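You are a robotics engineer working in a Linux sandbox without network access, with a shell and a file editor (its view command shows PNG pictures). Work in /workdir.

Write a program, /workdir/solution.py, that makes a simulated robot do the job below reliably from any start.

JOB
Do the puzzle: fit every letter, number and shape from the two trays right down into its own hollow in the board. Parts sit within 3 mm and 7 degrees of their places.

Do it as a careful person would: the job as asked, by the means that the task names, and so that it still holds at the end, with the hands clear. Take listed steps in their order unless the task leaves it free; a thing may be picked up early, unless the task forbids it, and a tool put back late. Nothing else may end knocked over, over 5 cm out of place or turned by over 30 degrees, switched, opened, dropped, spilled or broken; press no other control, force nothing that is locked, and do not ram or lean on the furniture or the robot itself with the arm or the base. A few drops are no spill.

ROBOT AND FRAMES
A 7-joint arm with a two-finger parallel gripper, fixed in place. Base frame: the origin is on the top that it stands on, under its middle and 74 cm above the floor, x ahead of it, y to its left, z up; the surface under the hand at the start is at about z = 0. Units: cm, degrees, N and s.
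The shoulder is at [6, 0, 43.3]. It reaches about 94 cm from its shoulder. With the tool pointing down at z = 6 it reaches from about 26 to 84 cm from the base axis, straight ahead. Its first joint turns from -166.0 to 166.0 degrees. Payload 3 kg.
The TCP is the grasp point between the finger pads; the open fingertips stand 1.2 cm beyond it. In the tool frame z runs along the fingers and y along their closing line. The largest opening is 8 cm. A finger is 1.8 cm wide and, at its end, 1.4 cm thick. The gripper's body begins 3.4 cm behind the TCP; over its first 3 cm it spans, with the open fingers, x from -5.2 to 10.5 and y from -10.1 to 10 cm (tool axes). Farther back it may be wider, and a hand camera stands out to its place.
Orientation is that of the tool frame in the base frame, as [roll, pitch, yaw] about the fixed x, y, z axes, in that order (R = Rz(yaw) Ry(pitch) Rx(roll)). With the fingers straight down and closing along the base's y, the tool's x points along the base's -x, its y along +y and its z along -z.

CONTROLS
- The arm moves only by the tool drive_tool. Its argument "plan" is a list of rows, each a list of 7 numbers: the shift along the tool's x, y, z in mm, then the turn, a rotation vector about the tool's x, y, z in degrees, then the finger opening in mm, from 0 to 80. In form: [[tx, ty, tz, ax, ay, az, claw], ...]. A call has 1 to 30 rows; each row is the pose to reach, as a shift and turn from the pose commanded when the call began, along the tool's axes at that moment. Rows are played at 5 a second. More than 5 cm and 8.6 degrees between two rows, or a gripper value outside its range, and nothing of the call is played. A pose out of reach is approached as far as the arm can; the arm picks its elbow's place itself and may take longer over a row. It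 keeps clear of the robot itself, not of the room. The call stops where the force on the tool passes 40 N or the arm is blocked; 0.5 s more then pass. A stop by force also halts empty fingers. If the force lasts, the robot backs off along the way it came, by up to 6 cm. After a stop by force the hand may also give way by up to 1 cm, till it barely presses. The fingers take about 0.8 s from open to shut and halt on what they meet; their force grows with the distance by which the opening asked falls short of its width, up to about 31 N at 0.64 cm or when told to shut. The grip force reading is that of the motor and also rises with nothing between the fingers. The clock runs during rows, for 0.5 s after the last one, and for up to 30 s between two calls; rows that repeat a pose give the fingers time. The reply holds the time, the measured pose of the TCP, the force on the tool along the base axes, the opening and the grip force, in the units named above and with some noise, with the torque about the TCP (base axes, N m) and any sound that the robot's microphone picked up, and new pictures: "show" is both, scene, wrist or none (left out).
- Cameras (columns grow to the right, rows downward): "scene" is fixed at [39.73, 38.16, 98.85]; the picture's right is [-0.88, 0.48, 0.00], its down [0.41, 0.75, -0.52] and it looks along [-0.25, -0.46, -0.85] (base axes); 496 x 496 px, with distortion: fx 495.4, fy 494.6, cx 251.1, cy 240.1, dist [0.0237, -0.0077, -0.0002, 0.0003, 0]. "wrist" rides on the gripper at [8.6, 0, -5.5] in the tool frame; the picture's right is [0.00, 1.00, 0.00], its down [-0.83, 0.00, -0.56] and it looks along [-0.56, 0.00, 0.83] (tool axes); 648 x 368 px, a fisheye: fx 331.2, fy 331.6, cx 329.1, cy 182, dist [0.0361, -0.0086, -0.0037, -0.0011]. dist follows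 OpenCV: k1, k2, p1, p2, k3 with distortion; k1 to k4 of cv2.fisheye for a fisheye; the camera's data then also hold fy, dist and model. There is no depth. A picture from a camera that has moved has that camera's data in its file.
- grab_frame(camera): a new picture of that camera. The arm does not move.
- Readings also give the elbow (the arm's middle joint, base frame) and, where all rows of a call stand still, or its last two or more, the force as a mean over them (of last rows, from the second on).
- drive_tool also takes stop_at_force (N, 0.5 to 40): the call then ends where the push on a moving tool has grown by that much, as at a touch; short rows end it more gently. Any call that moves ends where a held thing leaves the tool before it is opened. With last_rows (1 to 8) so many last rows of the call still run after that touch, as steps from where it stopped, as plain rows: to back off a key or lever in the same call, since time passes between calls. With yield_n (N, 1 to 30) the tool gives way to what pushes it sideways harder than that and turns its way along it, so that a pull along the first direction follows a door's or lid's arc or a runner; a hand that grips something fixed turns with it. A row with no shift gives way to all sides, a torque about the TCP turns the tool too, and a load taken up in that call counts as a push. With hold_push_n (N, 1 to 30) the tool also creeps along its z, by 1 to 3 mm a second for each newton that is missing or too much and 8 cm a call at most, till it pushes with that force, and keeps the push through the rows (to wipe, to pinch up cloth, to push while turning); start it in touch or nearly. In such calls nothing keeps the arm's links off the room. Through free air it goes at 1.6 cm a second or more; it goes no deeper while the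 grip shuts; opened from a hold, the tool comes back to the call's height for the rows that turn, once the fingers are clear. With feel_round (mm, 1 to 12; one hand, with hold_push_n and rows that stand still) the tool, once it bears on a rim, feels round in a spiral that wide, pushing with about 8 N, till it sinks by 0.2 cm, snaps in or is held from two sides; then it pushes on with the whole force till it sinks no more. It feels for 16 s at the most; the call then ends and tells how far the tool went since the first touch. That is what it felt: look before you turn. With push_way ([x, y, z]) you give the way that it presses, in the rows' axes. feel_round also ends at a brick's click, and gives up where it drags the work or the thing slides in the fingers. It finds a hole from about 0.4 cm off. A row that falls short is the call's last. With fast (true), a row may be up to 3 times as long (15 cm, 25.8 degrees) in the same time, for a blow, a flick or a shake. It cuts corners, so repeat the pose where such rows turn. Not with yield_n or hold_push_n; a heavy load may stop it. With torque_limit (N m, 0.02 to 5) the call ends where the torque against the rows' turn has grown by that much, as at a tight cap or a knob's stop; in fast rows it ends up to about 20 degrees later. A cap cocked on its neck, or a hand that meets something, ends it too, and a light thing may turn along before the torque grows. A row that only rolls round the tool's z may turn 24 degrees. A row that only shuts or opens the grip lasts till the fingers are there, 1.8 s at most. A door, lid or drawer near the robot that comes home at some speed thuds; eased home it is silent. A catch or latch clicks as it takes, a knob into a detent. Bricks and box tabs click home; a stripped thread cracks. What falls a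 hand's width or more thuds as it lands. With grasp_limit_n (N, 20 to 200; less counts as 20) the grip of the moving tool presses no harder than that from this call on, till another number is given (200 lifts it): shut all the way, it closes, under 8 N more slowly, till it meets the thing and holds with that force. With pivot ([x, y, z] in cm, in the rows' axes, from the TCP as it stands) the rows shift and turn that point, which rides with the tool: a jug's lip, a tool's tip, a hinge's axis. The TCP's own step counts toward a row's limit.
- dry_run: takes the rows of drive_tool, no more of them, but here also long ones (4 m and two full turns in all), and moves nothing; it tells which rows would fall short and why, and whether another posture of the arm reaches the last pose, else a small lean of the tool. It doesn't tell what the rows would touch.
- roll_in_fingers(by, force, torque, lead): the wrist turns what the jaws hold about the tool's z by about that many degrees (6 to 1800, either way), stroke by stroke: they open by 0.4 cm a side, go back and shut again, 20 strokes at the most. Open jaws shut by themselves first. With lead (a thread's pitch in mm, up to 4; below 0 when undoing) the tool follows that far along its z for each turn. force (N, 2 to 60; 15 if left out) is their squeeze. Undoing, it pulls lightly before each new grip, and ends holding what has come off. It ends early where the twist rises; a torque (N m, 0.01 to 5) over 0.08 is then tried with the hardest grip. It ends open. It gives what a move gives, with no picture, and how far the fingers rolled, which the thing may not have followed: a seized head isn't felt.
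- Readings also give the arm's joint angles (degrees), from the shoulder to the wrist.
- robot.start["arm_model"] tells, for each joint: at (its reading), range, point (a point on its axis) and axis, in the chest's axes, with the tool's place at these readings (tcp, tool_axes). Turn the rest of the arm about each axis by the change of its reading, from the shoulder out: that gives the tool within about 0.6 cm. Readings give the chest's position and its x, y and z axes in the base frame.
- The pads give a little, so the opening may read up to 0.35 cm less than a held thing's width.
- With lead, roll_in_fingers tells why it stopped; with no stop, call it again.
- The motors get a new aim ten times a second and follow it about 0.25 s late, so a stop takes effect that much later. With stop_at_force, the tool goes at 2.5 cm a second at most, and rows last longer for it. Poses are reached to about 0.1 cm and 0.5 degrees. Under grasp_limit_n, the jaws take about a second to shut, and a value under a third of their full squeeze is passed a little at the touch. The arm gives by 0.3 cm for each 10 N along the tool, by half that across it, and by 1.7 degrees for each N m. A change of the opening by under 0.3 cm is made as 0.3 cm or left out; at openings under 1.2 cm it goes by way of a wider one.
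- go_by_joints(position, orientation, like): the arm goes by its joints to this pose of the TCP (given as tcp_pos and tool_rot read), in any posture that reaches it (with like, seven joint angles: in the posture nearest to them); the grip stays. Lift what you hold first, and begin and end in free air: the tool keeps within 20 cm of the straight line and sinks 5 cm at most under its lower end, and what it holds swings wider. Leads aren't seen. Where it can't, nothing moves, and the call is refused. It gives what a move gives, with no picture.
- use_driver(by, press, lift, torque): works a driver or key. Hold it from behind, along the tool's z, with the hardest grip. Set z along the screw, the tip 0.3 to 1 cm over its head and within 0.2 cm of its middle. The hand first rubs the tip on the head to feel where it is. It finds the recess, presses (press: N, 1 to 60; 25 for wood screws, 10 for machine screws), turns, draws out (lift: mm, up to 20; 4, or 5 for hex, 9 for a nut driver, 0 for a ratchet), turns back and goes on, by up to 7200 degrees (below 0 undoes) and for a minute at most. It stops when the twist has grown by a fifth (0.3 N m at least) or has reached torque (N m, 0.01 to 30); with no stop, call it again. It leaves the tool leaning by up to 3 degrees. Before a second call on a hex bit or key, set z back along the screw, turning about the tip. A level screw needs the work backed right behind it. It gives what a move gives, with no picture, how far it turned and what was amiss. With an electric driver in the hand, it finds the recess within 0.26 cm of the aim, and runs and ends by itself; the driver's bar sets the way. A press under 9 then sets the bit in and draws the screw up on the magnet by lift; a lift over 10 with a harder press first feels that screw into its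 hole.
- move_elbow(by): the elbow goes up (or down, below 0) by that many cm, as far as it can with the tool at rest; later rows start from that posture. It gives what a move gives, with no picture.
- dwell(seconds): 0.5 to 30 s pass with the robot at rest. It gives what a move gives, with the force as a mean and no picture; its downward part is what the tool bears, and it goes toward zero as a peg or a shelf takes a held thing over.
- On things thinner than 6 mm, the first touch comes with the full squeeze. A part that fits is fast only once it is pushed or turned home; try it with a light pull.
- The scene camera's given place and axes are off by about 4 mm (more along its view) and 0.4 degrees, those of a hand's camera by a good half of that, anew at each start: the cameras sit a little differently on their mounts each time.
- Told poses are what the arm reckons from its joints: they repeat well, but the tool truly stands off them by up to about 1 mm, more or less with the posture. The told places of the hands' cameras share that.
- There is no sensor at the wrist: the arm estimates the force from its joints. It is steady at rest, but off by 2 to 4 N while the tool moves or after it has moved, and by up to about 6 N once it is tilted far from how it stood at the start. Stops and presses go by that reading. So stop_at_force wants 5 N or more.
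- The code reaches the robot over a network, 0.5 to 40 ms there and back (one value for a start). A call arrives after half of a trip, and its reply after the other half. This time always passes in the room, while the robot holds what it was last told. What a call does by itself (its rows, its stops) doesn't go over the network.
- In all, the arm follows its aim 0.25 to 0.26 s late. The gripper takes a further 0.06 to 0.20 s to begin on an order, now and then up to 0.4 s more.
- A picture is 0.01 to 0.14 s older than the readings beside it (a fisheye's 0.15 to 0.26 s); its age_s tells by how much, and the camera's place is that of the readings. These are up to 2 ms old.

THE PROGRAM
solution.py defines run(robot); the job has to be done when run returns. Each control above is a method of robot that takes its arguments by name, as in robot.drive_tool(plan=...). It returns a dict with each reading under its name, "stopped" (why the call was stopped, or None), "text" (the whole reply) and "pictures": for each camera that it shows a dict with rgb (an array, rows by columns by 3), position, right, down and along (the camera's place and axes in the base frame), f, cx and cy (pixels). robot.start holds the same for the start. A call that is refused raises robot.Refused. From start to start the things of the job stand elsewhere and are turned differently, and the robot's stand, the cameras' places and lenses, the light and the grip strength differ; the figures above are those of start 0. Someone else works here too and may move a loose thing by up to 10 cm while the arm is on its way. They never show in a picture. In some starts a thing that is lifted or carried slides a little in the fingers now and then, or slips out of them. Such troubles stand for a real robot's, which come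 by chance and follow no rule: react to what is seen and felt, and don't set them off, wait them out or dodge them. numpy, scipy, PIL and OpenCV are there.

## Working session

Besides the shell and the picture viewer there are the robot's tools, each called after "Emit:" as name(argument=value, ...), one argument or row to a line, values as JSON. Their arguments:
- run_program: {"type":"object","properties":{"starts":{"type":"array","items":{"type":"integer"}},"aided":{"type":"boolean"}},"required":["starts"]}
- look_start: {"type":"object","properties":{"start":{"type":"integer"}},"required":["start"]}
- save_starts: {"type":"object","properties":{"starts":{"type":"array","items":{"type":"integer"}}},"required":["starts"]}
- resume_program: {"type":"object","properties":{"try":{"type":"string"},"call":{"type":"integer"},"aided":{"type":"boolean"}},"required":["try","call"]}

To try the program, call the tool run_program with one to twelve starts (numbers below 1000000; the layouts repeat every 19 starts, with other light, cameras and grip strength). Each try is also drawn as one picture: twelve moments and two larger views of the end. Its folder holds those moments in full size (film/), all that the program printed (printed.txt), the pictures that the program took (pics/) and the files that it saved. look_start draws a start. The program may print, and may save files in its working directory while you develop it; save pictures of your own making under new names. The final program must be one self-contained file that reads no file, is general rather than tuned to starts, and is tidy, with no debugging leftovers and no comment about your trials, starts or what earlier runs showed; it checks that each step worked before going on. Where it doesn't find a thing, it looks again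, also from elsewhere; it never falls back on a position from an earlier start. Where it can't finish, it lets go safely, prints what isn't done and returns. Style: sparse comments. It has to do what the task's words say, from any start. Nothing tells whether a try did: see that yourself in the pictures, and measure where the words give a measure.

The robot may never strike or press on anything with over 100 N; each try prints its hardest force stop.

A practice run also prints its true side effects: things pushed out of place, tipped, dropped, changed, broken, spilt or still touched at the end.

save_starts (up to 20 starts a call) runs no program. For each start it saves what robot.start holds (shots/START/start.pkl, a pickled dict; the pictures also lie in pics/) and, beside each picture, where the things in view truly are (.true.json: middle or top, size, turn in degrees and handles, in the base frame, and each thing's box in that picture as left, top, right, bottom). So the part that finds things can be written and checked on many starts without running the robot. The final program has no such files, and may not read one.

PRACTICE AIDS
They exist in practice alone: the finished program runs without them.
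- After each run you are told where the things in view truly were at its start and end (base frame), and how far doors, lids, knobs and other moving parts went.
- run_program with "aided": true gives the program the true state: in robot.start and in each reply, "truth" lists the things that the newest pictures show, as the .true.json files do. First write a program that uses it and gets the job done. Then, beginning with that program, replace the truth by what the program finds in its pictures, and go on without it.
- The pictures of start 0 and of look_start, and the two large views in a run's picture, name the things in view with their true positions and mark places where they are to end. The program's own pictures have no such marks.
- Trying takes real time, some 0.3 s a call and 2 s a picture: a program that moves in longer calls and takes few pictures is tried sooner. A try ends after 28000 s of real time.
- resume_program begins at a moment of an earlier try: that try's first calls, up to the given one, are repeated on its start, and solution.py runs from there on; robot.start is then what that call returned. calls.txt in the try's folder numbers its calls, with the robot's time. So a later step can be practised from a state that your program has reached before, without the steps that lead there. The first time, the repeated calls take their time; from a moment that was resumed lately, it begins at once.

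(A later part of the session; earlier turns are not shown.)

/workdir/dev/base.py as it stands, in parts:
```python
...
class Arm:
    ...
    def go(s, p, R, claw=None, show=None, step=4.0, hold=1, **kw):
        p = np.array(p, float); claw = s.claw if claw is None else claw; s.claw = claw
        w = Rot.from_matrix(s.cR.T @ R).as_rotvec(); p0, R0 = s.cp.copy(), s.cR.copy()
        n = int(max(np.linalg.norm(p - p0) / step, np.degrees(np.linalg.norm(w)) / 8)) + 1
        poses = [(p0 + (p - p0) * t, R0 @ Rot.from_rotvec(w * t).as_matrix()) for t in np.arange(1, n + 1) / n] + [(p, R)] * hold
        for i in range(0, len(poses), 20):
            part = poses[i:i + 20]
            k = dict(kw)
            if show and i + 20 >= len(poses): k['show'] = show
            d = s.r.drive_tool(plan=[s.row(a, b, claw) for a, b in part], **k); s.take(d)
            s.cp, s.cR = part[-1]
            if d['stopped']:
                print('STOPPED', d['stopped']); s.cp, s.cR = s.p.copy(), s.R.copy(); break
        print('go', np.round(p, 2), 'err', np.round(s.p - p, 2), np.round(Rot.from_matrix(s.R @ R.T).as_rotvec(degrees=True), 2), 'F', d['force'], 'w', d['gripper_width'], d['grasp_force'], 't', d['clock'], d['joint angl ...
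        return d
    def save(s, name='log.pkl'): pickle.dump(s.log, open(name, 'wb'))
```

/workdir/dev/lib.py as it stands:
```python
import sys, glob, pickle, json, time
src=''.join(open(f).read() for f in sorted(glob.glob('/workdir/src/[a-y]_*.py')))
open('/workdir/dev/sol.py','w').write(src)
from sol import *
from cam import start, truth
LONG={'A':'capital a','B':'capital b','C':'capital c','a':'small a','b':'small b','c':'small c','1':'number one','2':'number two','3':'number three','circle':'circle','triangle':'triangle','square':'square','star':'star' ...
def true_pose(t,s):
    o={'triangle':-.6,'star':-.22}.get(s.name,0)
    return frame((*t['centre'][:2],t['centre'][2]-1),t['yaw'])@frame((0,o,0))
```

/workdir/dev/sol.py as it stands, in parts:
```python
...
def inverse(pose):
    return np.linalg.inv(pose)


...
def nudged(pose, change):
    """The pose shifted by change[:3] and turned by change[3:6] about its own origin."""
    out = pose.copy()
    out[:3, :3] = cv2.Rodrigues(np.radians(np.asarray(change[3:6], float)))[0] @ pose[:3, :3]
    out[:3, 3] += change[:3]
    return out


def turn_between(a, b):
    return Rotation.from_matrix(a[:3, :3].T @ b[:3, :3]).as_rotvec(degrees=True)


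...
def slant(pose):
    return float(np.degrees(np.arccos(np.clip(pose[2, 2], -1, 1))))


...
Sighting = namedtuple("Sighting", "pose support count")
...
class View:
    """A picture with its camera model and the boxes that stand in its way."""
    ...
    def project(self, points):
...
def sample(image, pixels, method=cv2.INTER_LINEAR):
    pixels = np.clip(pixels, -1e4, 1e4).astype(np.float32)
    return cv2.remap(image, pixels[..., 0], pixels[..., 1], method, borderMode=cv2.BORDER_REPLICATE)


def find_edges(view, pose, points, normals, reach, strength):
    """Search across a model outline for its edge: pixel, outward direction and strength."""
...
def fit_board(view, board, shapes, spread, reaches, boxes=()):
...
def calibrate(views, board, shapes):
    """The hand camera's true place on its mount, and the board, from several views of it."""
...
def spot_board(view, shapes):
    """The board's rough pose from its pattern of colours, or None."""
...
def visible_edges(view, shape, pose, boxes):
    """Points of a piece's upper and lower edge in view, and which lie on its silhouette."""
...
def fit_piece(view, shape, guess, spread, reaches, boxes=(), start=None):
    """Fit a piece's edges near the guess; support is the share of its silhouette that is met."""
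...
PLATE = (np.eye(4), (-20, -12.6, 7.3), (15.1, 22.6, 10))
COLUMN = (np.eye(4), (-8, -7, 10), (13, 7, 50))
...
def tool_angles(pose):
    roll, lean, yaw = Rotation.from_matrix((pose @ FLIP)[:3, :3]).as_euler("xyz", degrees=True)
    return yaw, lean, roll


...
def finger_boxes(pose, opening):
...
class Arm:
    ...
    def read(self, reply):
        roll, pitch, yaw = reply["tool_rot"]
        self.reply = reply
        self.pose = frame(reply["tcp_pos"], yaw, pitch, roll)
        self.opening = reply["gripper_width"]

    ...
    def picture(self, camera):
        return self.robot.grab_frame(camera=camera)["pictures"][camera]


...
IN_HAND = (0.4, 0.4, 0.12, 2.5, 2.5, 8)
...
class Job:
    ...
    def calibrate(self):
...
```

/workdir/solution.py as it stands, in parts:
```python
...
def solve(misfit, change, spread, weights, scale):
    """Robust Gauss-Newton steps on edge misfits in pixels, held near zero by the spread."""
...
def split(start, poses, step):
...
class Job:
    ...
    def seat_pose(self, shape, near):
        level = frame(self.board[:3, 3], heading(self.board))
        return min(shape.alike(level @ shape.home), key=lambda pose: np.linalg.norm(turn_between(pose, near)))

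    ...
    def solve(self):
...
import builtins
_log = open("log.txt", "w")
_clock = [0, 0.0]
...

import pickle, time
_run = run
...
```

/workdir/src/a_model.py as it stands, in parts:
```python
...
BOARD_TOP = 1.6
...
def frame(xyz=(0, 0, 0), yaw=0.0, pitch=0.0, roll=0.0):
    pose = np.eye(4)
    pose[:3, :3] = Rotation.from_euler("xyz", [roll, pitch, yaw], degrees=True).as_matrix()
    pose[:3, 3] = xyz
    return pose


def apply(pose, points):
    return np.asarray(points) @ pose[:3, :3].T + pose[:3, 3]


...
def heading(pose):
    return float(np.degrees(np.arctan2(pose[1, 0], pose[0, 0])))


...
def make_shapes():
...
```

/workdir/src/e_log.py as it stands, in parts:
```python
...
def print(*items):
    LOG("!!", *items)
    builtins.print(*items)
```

```bash
cd /workdir; cat > dev/rec.py <<'EOF'
from lib import *
from PIL import Image
def load(run):
    d=glob.glob(f'/workdir/runs/{run}*')[0]
    return pickle.load(open(d+'/rec.pkl','rb'))
def pic(calls,i):
    r=calls[i-1][2]
    return list(r['pictures'].values())[0]
def tool(calls,i):
    while 'tool_rot' not in (calls[i-1][2] or {}): i-=1
    r=calls[i-1][2]; ro,p,y=r['tool_rot']; return frame(r['tcp_pos'],y,p,ro)
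def sheet(ims,cols=2,path='/workdir/dev/t.png',scale=1):
    ims=[np.asarray(i).clip(0,255).astype(np.uint8) for i in ims]
    h=max(i.shape[0] for i in ims); w=max(i.shape[1] for i in ims)
    rows=(len(ims)+cols-1)//cols
    out=np.zeros((rows*h,cols*w,3),np.uint8)
    for k,i in enumerate(ims): out[k//cols*h:k//cols*h+i.shape[0],k%cols*w:k%cols*w+i.shape[1]]=i
    if scale!=1: out=cv2.resize(out,None,fx=scale,fy=scale,interpolation=cv2.INTER_AREA if scale<1 else cv2.INTER_CUBIC)
    Image.fromarray(out).save(path)
def show(calls,ids,**k):
    ims=[]
    for i in ids:
        im=np.array(pic(calls,i)['rgb']).copy(); cv2.putText(im,str(i),(5,20),0,0.7,(0,0,255),2); ims.append(im)
    sheet(ims,**k)
def dump(calls,a,b):
    for i in range(a,b+1):
        n,kw,r=calls[i-1]
        if r and 'tcp_pos' in r and n!='grab_frame':
            T=tool(calls,i)
            print(i,n[:5],len(kw.get('plan',[])),r['clock'],r['tcp_pos'],np.round(tool_angles(T),1),'F',r['force'],'w',r['gripper_width'],r['grasp_force'],(r['stopped'] or '')[:60])
if __name__=='__main__':
    st,calls=load(sys.argv[1])
    if sys.argv[2]=='d': dump(calls,int(sys.argv[3]),int(sys.argv[4]))
    else: show(calls,[int(a) for a in sys.argv[2:]])
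EOF
cd dev; python3 rec.py 007_start1 d 56 80; python3 rec.py 007_start1 40 62 65 70; cp t.png t2.png; python3 rec.py 007_start5 d 288 303; python3 rec.py 007_start5 291 294 299 321
```

```text
57 drive 3 75.1 [36.21, 51.9, 5.22] [-30.1  19.7   0. ] F [-3.5, -0.7, 0.9] w 4.42 0.1 
58 drive 6 76.8 [36.17, 52.0, 2.79] [-29.8  20.1  -0.1] F [-3.9, -0.1, 1.0] w 4.42 0.0 
59 drive 3 78.3 [36.18, 52.0, 2.79] [-29.8  20.1  -0.1] F [-3.9, 0.0, 1.2] w 3.3 41.6 
60 drive 8 80.5 [40.17, 49.78, 6.21] [-29.8  20.1  -0.1] F [-4.5, 1.3, 0.9] w 3.3 41.9 
61 drive 13 83.6 [22.66, 19.76, 6.78] [ 3.1 20.1 -0. ] F [-2.0, 1.1, 0.9] w 3.26 41.2 
63 drive 6 85.4 [18.23, 19.5, 5.84] [ 5.8 20.3 -0.5] F [-2.5, -1.4, 0.4] w 3.26 42.1 
64 drive 3 86.5 [18.21, 19.58, 4.54] [ 5.3 19.8 -0.7] F [-2.0, -0.4, 1.2] w 3.26 41.4 
66 drive 14 88.4 [18.2, 19.56, 3.35] [ 5.3 19.8 -0.7] F [-3.3, 0.6, 0.3] w 3.26 42.3 stopped in row 6: the force on the tool changed by as much a
67 drive 3 89.7 [18.2, 19.56, 3.34] [ 5.3 19.8 -0.7] F [-3.1, 0.7, 0.5] w 3.97 0.0 
68 drive 4 91.0 [18.19, 19.53, 5.82] [ 5.3 19.8 -0.7] F [-1.6, -0.9, -0.4] w 3.97 0.1 
69 drive 3 92.2 [22.66, 20.09, 6.85] [ 5.2 20.  -1.1] F [-2.8, 0.1, -0.3] w 7.97 0.0 
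71 drive 3 93.3 [22.66, 20.08, 9.38] [ 5.2 19.9 -1. ] F [-2.2, 0.3, 0.2] w 7.97 0.0 
74 drive 5 94.9 [22.72, 19.76, 6.91] [ 3.  29.6  0.3] F [-3.9, 0.6, 0.9] w 7.97 0.1 
76 drive 3 96.5 [18.2, 19.58, 5.85] [ 2.7 30.2 -0.1] F [-3.1, -1.0, -0.2] w 4.35 0.0 
77 drive 6 98.2 [18.23, 19.51, 3.27] [ 3.1 29.8 -0.3] F [-2.8, -0.8, 1.9] w 4.35 0.0 
78 drive 3 99.5 [18.23, 19.51, 3.28] [ 3.1 29.8 -0.3] F [-2.8, -0.9, 2.0] w 3.3 42.3 
79 drive 8 101.0 [20.69, 19.64, 6.44] [ 3.  30.1  0.3] F [-4.1, 0.0, -0.3] w 2.3 0.1 stopped in row 6: the held thing left the tool; the commande
80 drive 14 103.3 [20.73, 19.62, 4.56] [ 3.  30.2  0.3] F [-4.1, -0.3, 0.7] w 0.0 30.3 stopped in row 9: the force on the tool changed by as much a
288 drive 3 351.0 [30.24, 34.63, 2.84] [-38.1  20.   -0.3] F [-1.8, -2.2, 1.3] w 3.66 39.8 
289 drive 8 353.1 [33.88, 31.89, 6.3] [-38.1  19.9  -0.2] F [-1.6, -0.7, -0.4] w 3.66 40.4 
290 drive 9 355.4 [36.31, 14.54, 6.77] [-2.3 19.6  0.2] F [-2.9, 0.6, -0.1] w 3.66 40.0 
292 drive 5 357.0 [32.01, 14.95, 5.81] [-1.9 21.   0.4] F [-2.3, -1.4, -1.0] w 3.66 40.7 
293 drive 3 358.1 [32.14, 14.84, 4.57] [-2.  21.   0.4] F [-0.3, -0.4, 0.2] w 3.66 40.0 
295 drive 2 359.8 [32.02, 15.06, 4.5] [-1.9 20.   0.1] F [-1.9, -1.0, -1.2] w 0.87 39.6 stopped in row 2: the held thing left the tool; the commande
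296 drive 2 360.7 [32.11, 15.08, 4.25] [-2.1 20.2  0.4] F [-4.0, 5.7, 5.4] w 0.87 40.7 
297 drive 10 361.9 [32.1, 14.77, 4.06] [-2.2 20.2  0.4] F [-1.9, 1.3, 1.9] w 0.87 40.3 stopped in row 4: the force on the tool changed by as much a
298 drive 2 362.8 [32.0, 14.73, 4.46] [-2.2 20.1  0.3] F [0.4, -1.1, -1.5] w 0.87 39.9 
300 drive 2 363.9 [31.93, 16.18, 5.02] [-2.1 21.5 -0.5] F [0.2, -1.1, -1.4] w 0.87 40.6 
301 drive 2 364.8 [32.03, 16.29, 4.69] [-2.7 21.  -0.5] F [-1.5, -1.6, 1.0] w 0.87 40.1 
302 drive 10 366.2 [32.05, 16.2, 4.65] [-2.2 21.  -0.5] F [1.5, -2.1, -0.5] w 0.87 39.7 stopped in row 5: the force on the tool changed by as much a
303 drive 2 367.1 [32.0, 16.21, 5.21] [-2.3 21.4 -0.1] F [-2.4, -1.9, -1.0] w 0.87 40.3 
```

View /workdir/dev/t2.png

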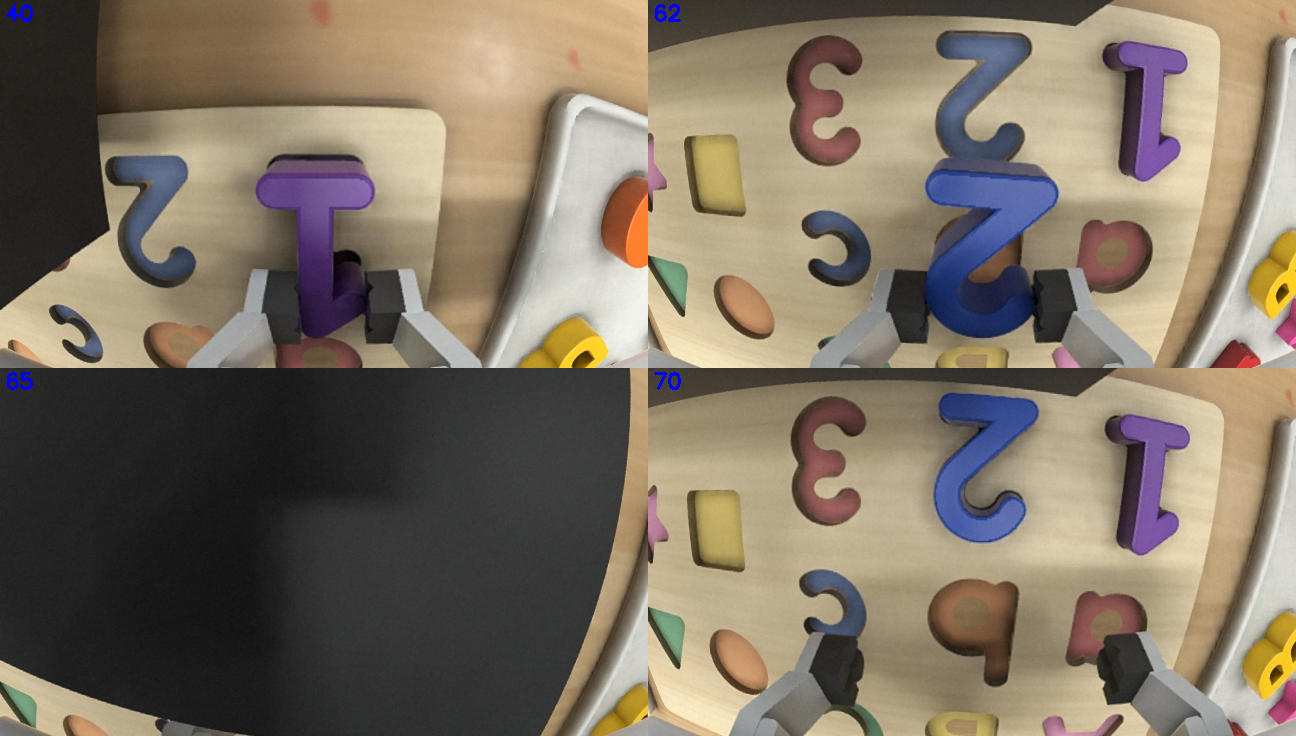

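View /workdir/dev/t.png

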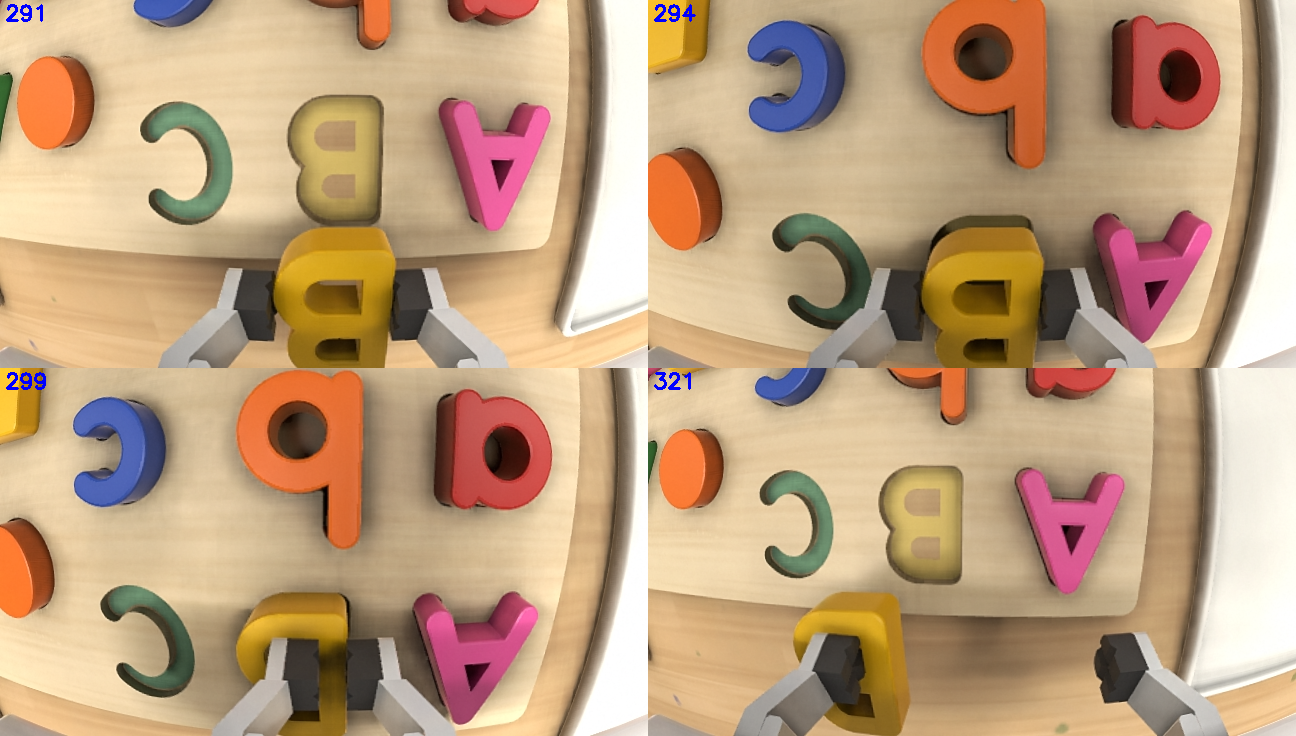

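```bash
cd /workdir/dev; cat >> rec.py <<'EOF'
S={s.name:s for s in make_shapes()}
def view(calls,i,mount):
    T=tool(calls,i); r=calls[i-1][2]
    return View(pic(calls,i),mount,[PLATE,COLUMN,*finger_boxes(T,r['gripper_width'])])
def recal(calls):
    ids=[i+1 for i,c in enumerate(calls) if c[0]=='grab_frame' and c[1]['camera']=='wrist'][:4]
    vs=[view(calls,i,np.eye(4)) for i in ids]; sh=list(S.values())
    b=fit_board(vs[0],spot_board(vs[0],sh),sh,(1,1,.3,.3,.3,3),(9,6,4,2,2)).pose
    m,seen=calibrate(vs,frame((*b[:2,3],BOARD_TOP),heading(b)),sh)
    return m,seen.pose
def overlay(v,items,zoom=4,half=70,centre=None):
    c=v.project(apply(items[0][1],(0,0,1))) if centre is None else np.array(centre)
    x0,y0=np.round(c-half).astype(int)
    M=np.array([[zoom,0,-x0*zoom],[0,zoom,-y0*zoom]],float)
    im=cv2.warpAffine(v.rgb.astype(np.uint8),M,(2*half*zoom,)*2,flags=cv2.INTER_CUBIC)
    for (s,p),col in zip(items,[(255,255,255),(0,255,255),(255,0,0),(0,0,0)]*5):
        pts,n,outer=visible_edges(v,s,p,())
        for q,o in zip(v.project(apply(p,pts)),outer):
            cv2.circle(im,tuple(np.round((q-[x0,y0])*zoom).astype(int)),1,col,-1 if o else 1)
    return im
EOF
cat > t.py <<'EOF'
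from rec import *
st,calls=load('007_start5'); m,b=recal(calls)
s=S['triangle']; v=view(calls,219,m)
seat=b@s.home
seen=fit_piece(v,s,seat,(0.2,0.2,0.4,4,4,4),(6,3,2,2)); print(seen.pose[:3,3]-seat[:3,3],seen[1:])
sheet([overlay(v,[(s,seat)],5,62),overlay(v,[(s,seen.pose)],5,62)])
EOF
python3 t.py; grep -v blob ../runs/007_start8/log.txt | grep -B3 -A14 '!! [ct]' | head -70; tail -15 ../runs/007_start4/log.txt
```

```text
175   grip -0.04 off [0.03 0.01 0.03]
178   held [0.12 0.18 0.01] [0.30 -0.68 -2.90] [0.96 159]
178   board [-0.14 -0.04 0.00] -0.02 [1.00 368]
179 !! c: it slipped out of the fingers
185 plan c 1.12 3.78 [43.81 20.01] 50.26 dry runs 2
187   seen [25.75 18.19 1.60] -95.54 0.02 moved [0.05 -0.00 0.00]
190   grip -0.04 off [0.02 -0.02 -0.05]
193   held [-0.03 0.02 -0.01] [0.83 -0.67 -0.56] [0.97 157]
193   board [-0.00 -0.02 0.01] 0.02 [1.00 362]
196   held [-0.05 -0.02 0.05] [-0.53 0.95 0.16] [0.96 159]
196   board [-0.02 0.05 0.00] 0.01 [1.00 186]
197   hover [-0.00 0.00 1.08] [0.43 -0.04 -0.15]
198   hover [0.02 -0.01 0.75] [-0.04 -0.14 -0.11]
199   push 0 [-0.01 0.00 0.05] [1.20 -2.80 -0.70] True
203   check c [0.01 -0.09 0.13] [-1.46 -1.37 2.96] [0.86 167]
205 plan b 0.68 3.73 [29.30 20.00] 0.29 dry runs 2
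207   seen [38.02 -11.12 0.50] -60.52 0.02 moved [-0.31 -0.20 0.00]
210   grip -0.02 off [0.03 -0.03 -0.02]
--
240   hover [0.01 0.03 0.76] [-0.01 -0.43 0.16]
241   push 0 [0.02 -0.03 0.01] [0.00 -0.90 -0.50] True
245   check triangle [-0.06 -0.04 0.25] [-0.94 -0.03 -0.21] [0.91 168]
245 !! triangle: it is not down in its hollow
248 plan triangle 0.05 4.36 [30.05 20.04] 30.29 dry runs 2
250   seen [28.79 3.46 1.57] 30.11 0.02 moved [-0.08 -0.04 0.55]
253   grip -0.07 off [0.05 -0.05 0.00]
256   held [-0.03 0.07 -0.39] [-1.24 0.24 -0.13] [0.86 166]
256   board [0.06 0.01 0.00] -0.01 [0.98 236]
259   held [0.05 0.01 -0.10] [0.09 0.14 -0.03] [0.88 166]
259   board [-0.06 0.00 -0.01] -0.04 [1.00 22]
260   hover [0.00 0.02 0.99] [0.03 0.04 -0.22]
261   hover [0.00 0.03 0.83] [0.03 0.04 -0.22]
262   push 0 [0.04 -0.02 0.60] [-1.10 -0.80 -0.60] True
264   held [0.01 0.02 0.00] [0.19 0.21 0.10] [0.95 166]
264   board [-0.01 0.01 -0.00] -0.00 [1.00 20]
265   hover [0.00 -0.01 1.04] [-0.29 0.19 -0.05]
266   hover [-0.02 0.04 0.78] [-0.13 -0.29 -0.12]
--
354   check square [-0.04 0.13 -0.15] [-1.34 -0.43 -0.38] [1.00 140]
354   check star [-0.01 0.01 -0.20] [-1.35 -1.84 0.11] [0.99 138]
354 !! not done: [a 1]
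354 !! cpu 20
317   check A [0.14 0.06 -0.01] [0.22 1.94 -1.20] [0.96 183]
317   check B [0.18 -0.01 -0.16] [-0.14 -0.71 -0.29] [0.95 221]
317   check C [0.11 -0.09 -0.13] [1.59 0.24 0.44] [0.94 215]
317   check a [0.08 0.16 0.23] [-1.23 4.58 0.42] [0.81 119]
317   check b [0.13 0.07 -0.21] [-1.04 0.08 0.60] [0.95 199]
317   check c [0.00 -0.01 0.06] [-1.98 -1.93 -0.10] [1.00 130]
317   check 1 [0.12 0.10 0.17] [-1.19 4.16 0.64] [0.94 178]
317   check 2 [0.05 0.10 -0.11] [-0.94 -0.23 0.77] [0.99 204]
317   check 3 [-0.04 0.05 -0.21] [0.34 0.44 0.06] [0.95 167]
317   check circle [0.04 -0.04 -0.07] [-0.91 1.24 -0.13] [1.00 129]
317   check triangle [0.01 -0.08 -0.12] [-0.90 -2.13 0.16] [0.99 165]
317   check square [-0.02 -0.04 -0.10] [0.39 0.14 0.63] [1.00 139]
317   check star [-0.07 -0.04 0.04] [-4.08 -0.94 -0.57] [0.97 152]
317 !! not done: [a 1 star]
317 !! cpu 18Traceback (most recent call last):
  File "/workdir/dev/t.py", line 2, in <module>
    st,calls=load('007_start5'); m,b=recal(calls)
                                     ~~~~~^^^^^^^
  File "/workdir/dev/rec.py", line 41, in recal
    vs=[view(calls,i,np.eye(4)) for i in ids]; sh=list(S.values())
        ~~~~^^^^^^^^^^^^^^^^^^^
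  File "/workdir/dev/rec.py", line 38, in view
    return View(pic(calls,i),mount,[PLATE,COLUMN,*finger_boxes(T,r['gripper_width'])])
                                                                 ~^^^^^^^^^^^^^^^^^
KeyError: 'gripper_width'
```

View /workdir/dev/t.png

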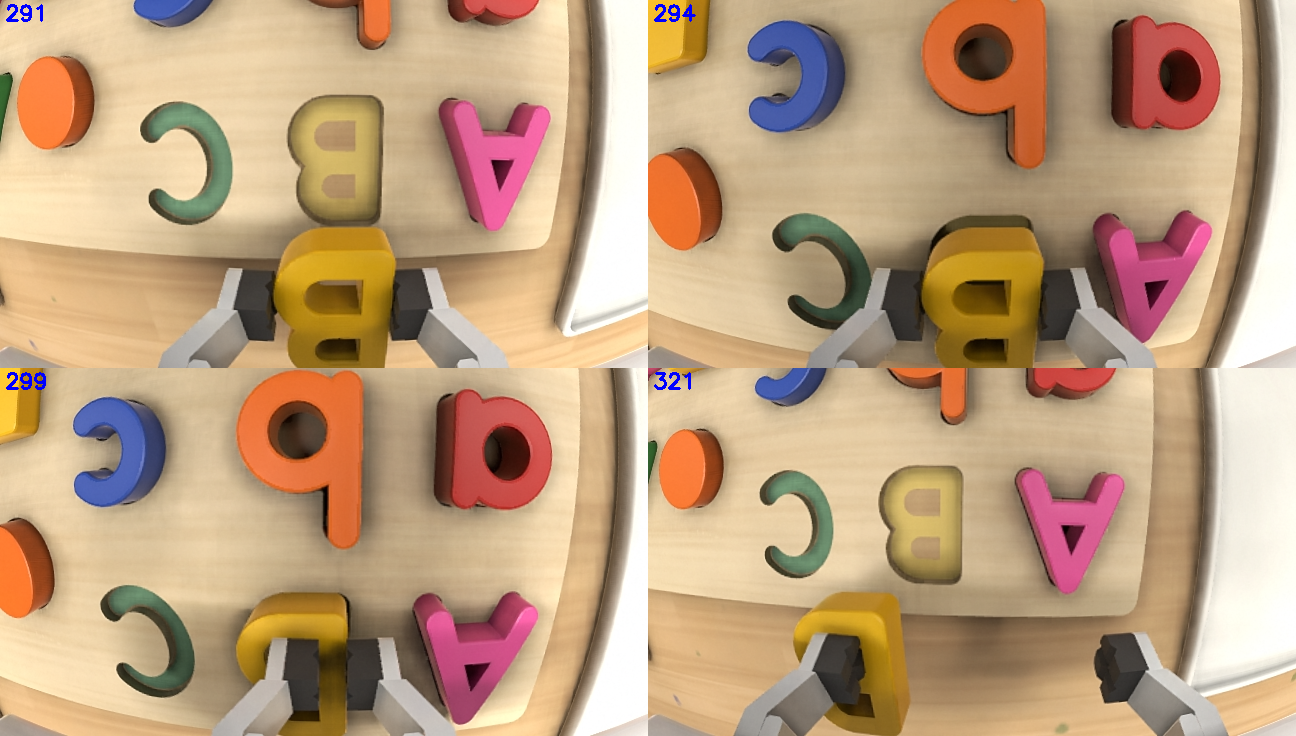

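```bash
cd /workdir/dev; python3 - <<'EOF'
s=open('rec.py').read()
s=s.replace("""    T=tool(calls,i); r=calls[i-1][2]
    return View""","""    T=tool(calls,i); j=i
    while 'gripper_width' not in (calls[j-1][2] or {}): j-=1
    r=calls[j-1][2]
    return View""")
open('rec.py','w').write(s)
EOF
python3 t.py
```

```text
[0.06989656 0.02740997 0.3606407 ] (np.float64(0.8988095238095238), 168)
```

View /workdir/dev/t.png

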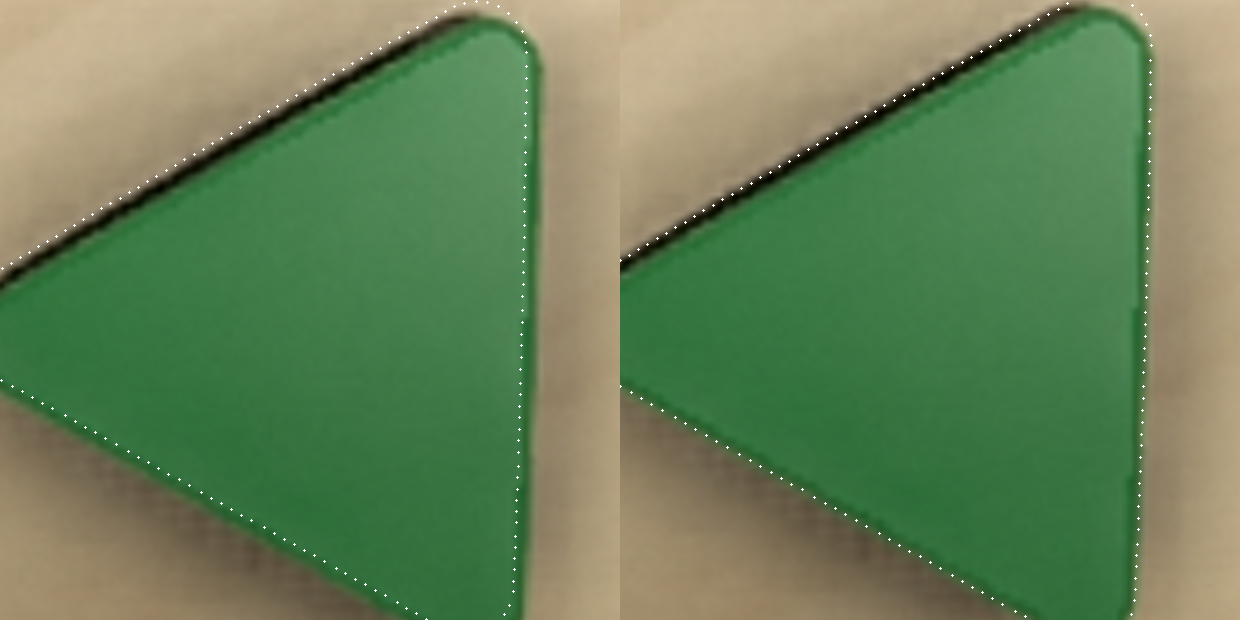

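```bash
cd /workdir/dev; cat > cases.py <<'EOF'
import glob,pickle,sys,os,numpy as np
class Done(BaseException): pass
class Refused(Exception): pass
class Replay:
    Refused=Refused
    def __init__(s,st,calls): s.start,s.calls,s.i=st,calls,0
    def __getattr__(s,name):
        def call(**kw):
            if s.i>=len(s.calls) or s.calls[s.i][0]!=name: raise Done
            s.i+=1
            return s.calls[s.i-1][2]
        return call
cases=[]
for d,last in (('006_start2',999),('007_start1',64),('007_start5',294),('007_start4',999),('007_start8',999)):
    src=open(f'/workdir/runs/{d}/solution.py').read().split('import pickle, time')[0].replace('open("log.txt", "w")','open("/dev/null","w")')
    g={}; exec(src,g); g['LOG']=lambda *a:None; g['print']=lambda *a:None
    st,calls=pickle.load(open(f'/workdir/runs/{d}/rec.pkl','rb')); r=Replay(st,calls[:last])
    J=g['Job']; oh,oc,os_=J.see_held,J.check_seat,J.take
    def held(s,view,shape,hold):
        out=oh(s,view,shape,hold)
        cases.append(dict(kind='held',run=d,i=r.i,name=shape.name,mount=s.mount,guess=s.arm.pose@hold,tool=s.arm.pose,old=s.arm.pose@out,board=s.board,seated=[x.name for x in s.seated])); return out
    def check(s,view,shape):
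        cases.append(dict(kind='check',run=d,i=r.i,name=shape.name,mount=s.mount,guess=s.seat_pose(shape,s.lying.get(shape,np.eye(4))),tool=s.arm.pose,board=s.board,seated=[x.name for x in s.seated])); return oc(s,view,shape)
    J.see_held,J.check_seat=held,check
    try: J(r).solve()
    except Done: pass
    print(d,r.i,len(calls),len(cases))
pickle.dump(cases,open('cases.pkl','wb'))
EOF
python3 cases.py; python3 rec.py 007_start5 d 425 455 | cut -c1-150
```

```text
006_start2 293 293 54
007_start1 64 80 59
007_start5 294 910 98
007_start4 317 317 156
007_start8 354 354 216
427 drive 20 504.0 [31.35, 0.36, 19.7] [ 1.1 20.1  0.2] F [-1.8, 0.0, -1.4] w 8.01 0.1 
428 drive 16 507.7 [22.77, -41.47, 19.92] [-68.   19.9   0. ] F [-0.7, -0.2, 0.6] w 8.01 0.1 
431 drive 20 512.7 [25.98, 9.08, 19.42] [24.7 27.9 -0.2] F [0.5, -1.2, -1.6] w 8.01 0.0 
432 drive 13 515.8 [8.16, 27.33, 19.39] [85.3 32.   0.1] F [-1.0, 0.0, -2.4] w 8.01 0.0 
436 drive 11 518.7 [26.43, 40.85, 19.78] [63.6 20.1 -0.3] F [-0.3, -0.7, -0.2] w 8.01 0.1 
439 drive 20 523.4 [27.34, -13.68, 19.53] [-32.6  20.1   0.4] F [-0.9, -0.3, -0.8] w 8.01 0.0 
440 drive 6 525.1 [23.54, -24.63, 19.79] [-54.3  20.1  -0.3] F [-0.6, -0.8, -0.9] w 8.01 0.0 
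443 drive 16 529.0 [28.37, 9.55, 19.33] [22.8 32.1 -0.2] F [-1.7, -1.9, -0.8] w 8.01 0.0 
446 drive 13 532.2 [35.45, 40.3, 19.76] [53.9 19.9  0.2] F [-2.2, -0.5, -0.3] w 8.01 0.0 
449 drive 9 534.8 [17.54, 41.11, 19.64] [74.  19.9 -0.1] F [1.1, 0.6, 1.1] w 8.01 0.1 
452 drive 20 539.6 [29.21, -11.05, 19.89] [-25.8  19.7  -0. ] F [-0.6, 0.0, -0.3] w 8.01 0.1 
453 drive 9 541.3 [20.18, -21.06, 19.74] [-56.3  19.9  -0.3] F [-1.7, -1.6, -1.0] w 8.01 0.1 
455 drive 7 543.2 [32.47, -24.96, 19.68] [-43.4  19.9   0. ] F [-3.2, -0.1, -1.7] w 8.01 0.1 
```

```bash
cd /workdir/dev; cat > t.py <<'EOF'
from rec import *
st,calls=load('007_start5')
for i in (451,452,453):
    n,kw,r=calls[i-1]; print(n,np.round(kw['plan'][-1],1),r['text'][:900]); print()
T=tool(calls,452); row=calls[452][1]['plan'][-1]; print(apply(T,np.array(row[:3])/10))
st,calls=load('007_start1'); print(calls[78][2]['text']); print(calls[78][2].keys())
EOF
python3 t.py
```

```text
dry_run [ 5.978e+02 -1.508e+02  2.158e+02 -4.930e+01  2.000e-01  1.358e+02
  8.000e+01] every row is in reach

drive_tool [ 4.424e+02 -2.534e+02  1.600e+02 -3.410e+01  2.000e-01  9.390e+01
  8.000e+01] clock: 539.6
tcp_pos: [29.21, -11.05, 19.89]
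tool_rot: [-180.0, -19.7, 154.2]
force: [-0.6, 0.0, -0.3]
wrist_torque: [0.18, 0.01, -0.06]
gripper_width: 8.01
grasp_force: 0.1
joint angles: [-136.5, 28.9, 98.5, 165.8, -41.6, 49.7, 30.0]
elbow: [1.3, -15.7, 71.62]
joints allow a turn about the tool's z of: [100.0, -90.0]
chest position: [0.01, 0.0, 43.3]
chest axes: [[1.0, 0.0, 0.0], [0.0, 1.0, 0.0], [0.0, 0.0, 1.0]]

drive_tool [  70.  -181.7   26.9  -15.2    0.3   42.    80. ] clock: 541.3
tcp_pos: [20.18, -21.06, 19.74]
tool_rot: [-179.7, -19.9, 123.7]
force: [-1.7, -1.6, -1.0]
wrist_torque: [0.48, -0.2, -0.07]
gripper_width: 8.01
grasp_force: 0.1
joint angles: [-164.0, 43.4, 91.7, 164.4, -55.3, 60.4, 39.9]
elbow: [-12.4, -13.92, 66.4]
out of reach, approached as far as the arm can: row 5 (row 5: the arm would meet the robot's body; short by 0.3 cm and 1.0 degrees)
joints allow a turn about the tool's z of: [80.0, 0.0]
chest position: [0.01, 0.0, 43.3]
chest axes: [[1.0, -0.0001, 0.0], [0.0001, 1.0, 0.0], [0.0, 0.0, 1.0]]

[ 14.55850036 -24.14375211  19.72017355]
clock: 101.0
tcp_pos: [20.69, 19.64, 6.44]
tool_rot: [179.7, -30.1, -177.0]
force: [-4.1, 0.0, -0.3]
wrist_torque: [-0.09, -0.31, -0.09]
gripper_width: 2.3
grasp_force: 0.1
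joint angles: [3.3, 32.9, 29.2, 161.1, -3.4, 16.2, 32.6]
elbow: [28.99, 5.31, 65.92]
joints allow a turn about the tool's z of: [120.0, -290.0]
chest position: [-0.01, 0.01, 43.3]
chest axes: [[1.0, 0.0, 0.0], [0.0, 1.0, 0.0], [0.0, 0.0, 1.0]]
stopped in row 6: the held thing left the tool; the commanded pose is now the measured one
dict_keys(['stopped', 'text', 'clock', 'tcp_pos', 'tool_rot', 'force', 'wrist_torque', 'gripper_width', 'grasp_force', 'joint angles', 'elbow', "joints allow a turn about the tool's z of", 'chest position', 'chest axes', 'stopped in row 6', 'pictures'])
```

```bash
cd /workdir/dev; cat > t.py <<'EOF'
from rec import *
for run in ('006_start2','007_start5','007_start4','007_start8'):
    st,calls=load(run)
    J=np.array([[*r['joint angles'],*r['elbow']] for n,kw,r in calls if r and 'elbow' in r])
    print(run,'j3',np.round(J[::12,2]).astype(int)); print('  min',J.min(0),'\n  max',J.max(0))
print([ (j['range']) for j in st['arm_model']['joints']] if isinstance(st['arm_model'],dict) else st['arm_model'])
EOF
python3 t.py
```

```text
006_start2 j3 [ -9   3   1 -24  12  11   3  13  -4 -17  16 -11   3 -23  14  10  32]
  min [-40.2    1.1  -45.1   85.9  -34.2   -4.2  -48.3   13.79 -18.1   54.02] 
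  max [ 63.1   56.3   37.5  164.6  108.    57.8   50.1   33.    25.7   74.81]
007_start5 j3 [-12 -27   7  33   4 -13 -29   4  18  -8  19   9   0   8   3  24  24  14
  15 -12  16  17  38 128  91  79  93  65  92  38  39  37  34  80  88  93
  78 127  39  27  24  36]
  min [-164.1   -37.9   -57.9    85.3  -156.9   -14.7   -57.1   -13.11  -24.4
   52.49] 
  max [ 72.3   67.3  128.3  169.2   43.    86.1   57.3   34.19  26.59  75.79]
007_start4 j3 [-44 -40 -18 -25  -1  -1   9  -8  -3 -23   4  -2  -2  -7  -9   2   1 -15]
  min [ -50.8   -13.1  -107.7    51.9   -24.3   -24.    -83.4     2.79  -21.29
   42.99] 
  max [ 64.5   76.7   13.6  165.4   89.4   66.9   51.5   36.31  18.89  74.91]
007_start8 j3 [ -7 -28   6   6  28  19  19 -10   9  13   7   8  18  17  -1  -8  -1  26
  17  -9]
  min [-116.2    -8.6   -53.2    77.2   -49.4   -27.3   -52.5    -0.39  -31.11
   50.5 ] 
  max [ 79.5   64.    53.   168.9   60.2   76.7   70.7   35.22  28.5   75.69]Traceback (most recent call last):
  File "/workdir/dev/t.py", line 6, in <module>
    print([ (j['range']) for j in st['arm_model']['joints']] if isinstance(st['arm_model'],dict) else st['arm_model'])
                                  ~~~~~~~~~~~~~~~^^^^^^^^^^
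KeyError: 'joints'
```

```bash
cd /workdir/dev; cat > t.py <<'EOF'
from rec import *
import sol
cases=pickle.load(open('cases.pkl','rb'))
runs={}
def getview(c):
    if c['run'] not in runs: runs.clear(); runs[c['run']]=load(c['run'])[1]
    return view(runs[c['run']],c['i'],c['mount'])
def fitp(view, shape, guess, spread, reaches, P, boxes=()):
    paint = view.paint(shape.colour)
    change = np.zeros(7)
    for reach in reaches:
        now = nudged(guess, change)
        points, normals, outer = visible_edges(view, shape, now, boxes)
        if outer.sum() < 15:
            return Sighting(guess, 0.0, 0)
        def strength(slope, line, way):
            if P=='old':
                inside, outside = sample(paint, line - 2.5 * way), sample(paint, line + 2.5 * way)
                likely = np.where(outer[:, None], 0.15 + inside * (1 - 0.85 * outside), 0.1 + inside * outside)
                return np.linalg.norm(slope, axis=-1) * gaussian_filter1d(likely, 3.0, axis=1, mode="nearest")
            near,far,out,sg,pw,dark=P
            inside=np.minimum(sample(paint, line - near * way),sample(paint, line - far * way)); outside=sample(paint, line + out * way)
            if dark:
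                b=view.bright
                inside=inside*np.clip((sample(b,line-near*way)/(sample(b,line-4*way)+1)-dark)/0.2,0,1)
                outside=outside*np.clip((sample(b,line+out*way)/(sample(b,line-2*way)+1)-0.3)/0.2,0,1)
            likely = np.where(outer[:, None], 0.1 + inside * (1 - 0.85 * outside), 0.1 + inside * outside)
            n=np.linalg.norm(slope, axis=-1)
            return 10*(n/10)**pw * gaussian_filter1d(likely, sg, axis=1, mode="nearest")
        pixel, across, peak = find_edges(view, now, points, normals, reach, strength)
        found = peak > np.where(outer, 3.0, 2.0)
        def misfit(c):
            return ((view.project(apply(nudged(guess, c), points)) - pixel) * across).sum(axis=1) + c[6] * outer
        change = solve(misfit, change, [*spread, 0.4], found * np.where(outer, 1, 0.25), max(1.0, 0.7 * reach))
        close = found & (np.abs(misfit(change)) < 1.2)
    return Sighting(nudged(guess, change), close[outer].mean(), change[6])
Ps=['old',(1.5,3,2.5,2,1,0),(1.5,3,2.5,2,.5,0),(1.5,3,2,2,.5,.5),(2,3,2,3,.5,.5),(2,3,2,3,1,.5)]
res={P:[] for P in Ps}; resh={P:[] for P in Ps}
prev=None
for k,c in enumerate(cases):
    s=S[c['name']]
    if c['kind']=='check' and sum(x['i']==c['i'] and x['run']==c['run'] for x in cases)==1:
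        v=getview(c)
        for P in Ps:
            f=fitp(v,s,c['guess'],(.2,.2,.4,4,4,4),(6,3,2,2),P); res[P].append([*(f.pose-c['guess'])[:3,3],slant(f.pose),f.support,f.count])
    if c['kind']=='held':
        v=getview(c)
        if prev and prev['kind']=='held' and c['i']-prev['i']==3:
            for P in Ps:
                g=c['tool']@last[P]; f=fitp(v,s,g,IN_HAND,(7,4,2,2),P); resh[P].append([*(f.pose-g)[:3,3],np.linalg.norm(turn_between(g,f.pose)),f.support,f.count])
        else:
            last={P:inverse(c['tool'])@fitp(v,s,c['guess'],IN_HAND,(7,4,2,2),P).pose for P in Ps}
    prev=c
np.set_printoptions(precision=3,suppress=True,linewidth=200)
for R in (res,resh):
  for P in Ps:
    a=np.array(R[P]); print(P,len(a),'mean',a.mean(0),'sd',a.std(0)[:4],'max',np.abs(a).max(0)[:4],'minsup',a[:,4].min().round(2))
EOF
python3 t.py
```

```text
old 53 mean [-0.005 -0.01   0.044  1.029  0.95   0.104] sd [0.04  0.041 0.083 0.751] max [0.105 0.095 0.286 3.279] minsup 0.79
(1.5, 3, 2.5, 2, 1, 0) 53 mean [-0.    -0.011  0.007  0.996  0.945  0.072] sd [0.039 0.04  0.06  0.802] max [0.098 0.108 0.188 3.247] minsup 0.79
(1.5, 3, 2.5, 2, 0.5, 0) 53 mean [ 0.003 -0.012 -0.01   0.856  0.917  0.07 ] sd [0.048 0.041 0.057 0.505] max [0.105 0.144 0.171 2.92 ] minsup 0.74
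(1.5, 3, 2, 2, 0.5, 0.5) 53 mean [ 0.002 -0.012  0.008  0.885  0.917  0.072] sd [0.047 0.04  0.064 0.622] max [0.102 0.138 0.187 3.326] minsup 0.73
(2, 3, 2, 3, 0.5, 0.5) 53 mean [ 0.    -0.009  0.029  0.897  0.923  0.087] sd [0.047 0.04  0.067 0.746] max [0.116 0.127 0.221 4.063] minsup 0.75
(2, 3, 2, 3, 1, 0.5) 53 mean [-0.003 -0.009  0.035  1.028  0.945  0.096] sd [0.039 0.04  0.066 0.846] max [0.102 0.109 0.245 3.851] minsup 0.79
old 54 mean [-0.018  0.002  0.01   1.026  0.936 -0.003] sd [0.049 0.046 0.049 1.661] max [ 0.249  0.256  0.243 10.976] minsup 0.67
(1.5, 3, 2.5, 2, 1, 0) 54 mean [-0.024 -0.003  0.013  1.298  0.917  0.007] sd [0.052 0.06  0.051 1.783] max [ 0.279  0.281  0.236 10.159] minsup 0.61
(1.5, 3, 2.5, 2, 0.5, 0) 54 mean [-0.032 -0.006  0.016  1.365  0.87   0.033] sd [0.057 0.066 0.052 1.469] max [0.253 0.266 0.24  7.209] minsup 0.59
(1.5, 3, 2, 2, 0.5, 0.5) 54 mean [-0.022 -0.007  0.013  1.133  0.869  0.008] sd [0.051 0.058 0.052 1.336] max [0.254 0.276 0.247 7.208] minsup 0.56
(2, 3, 2, 3, 0.5, 0.5) 54 mean [-0.021 -0.008  0.016  1.029  0.881  0.021] sd [0.051 0.059 0.053 1.304] max [0.271 0.277 0.265 7.497] minsup 0.58
(2, 3, 2, 3, 1, 0.5) 54 mean [-0.014 -0.     0.007  0.907  0.92  -0.011] sd [0.036 0.045 0.036 1.377] max [0.078 0.263 0.145 8.821] minsup 0.63
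```

```bash
cd /workdir/dev; python3 - <<'EOF'
s=open('t.py').read()
s=s[:s.index("Ps=[")]+'''
P=(1.5,3,2.5,2,1,0)
out=[];prev=None
for c in cases:
    s=S[c['name']]
    if c['kind']=='held':
        v=getview(c)
        if prev and prev['kind']=='held' and c['i']-prev['i']==3:
            g=c['tool']@last; f=fitp(v,s,g,IN_HAND,(7,4,2,2),P); e=np.linalg.norm(turn_between(g,f.pose))
            if e>2.2: out.append((e,c['run'],c['i'],overlay(pv,[(s,pf)],3,72),overlay(v,[(s,g),(s,f.pose)],3,72)))
        else:
            pv=v; pf=fitp(v,s,c['guess'],IN_HAND,(7,4,2,2),P).pose; last=inverse(c['tool'])@pf
    prev=c
out.sort(key=lambda o:-o[0]); print([o[:3] for o in out])
sheet([o[3] for o in out[:3]]+[o[4] for o in out[:3]],3)
'''
open('t2.py','w').write(s)
EOF
python3 t2.py
```

```text
[(np.float64(10.158579131281389), '007_start8', 79), (np.float64(7.546894128958987), '007_start8', 44), (np.float64(6.343792468993996), '007_start5', 43), (np.float64(3.4115331441478998), '006_start2', 33), (np.float64(2.9541378110800793), '007_start5', 105), (np.float64(2.6269962897112906), '007_start4', 76)]
```

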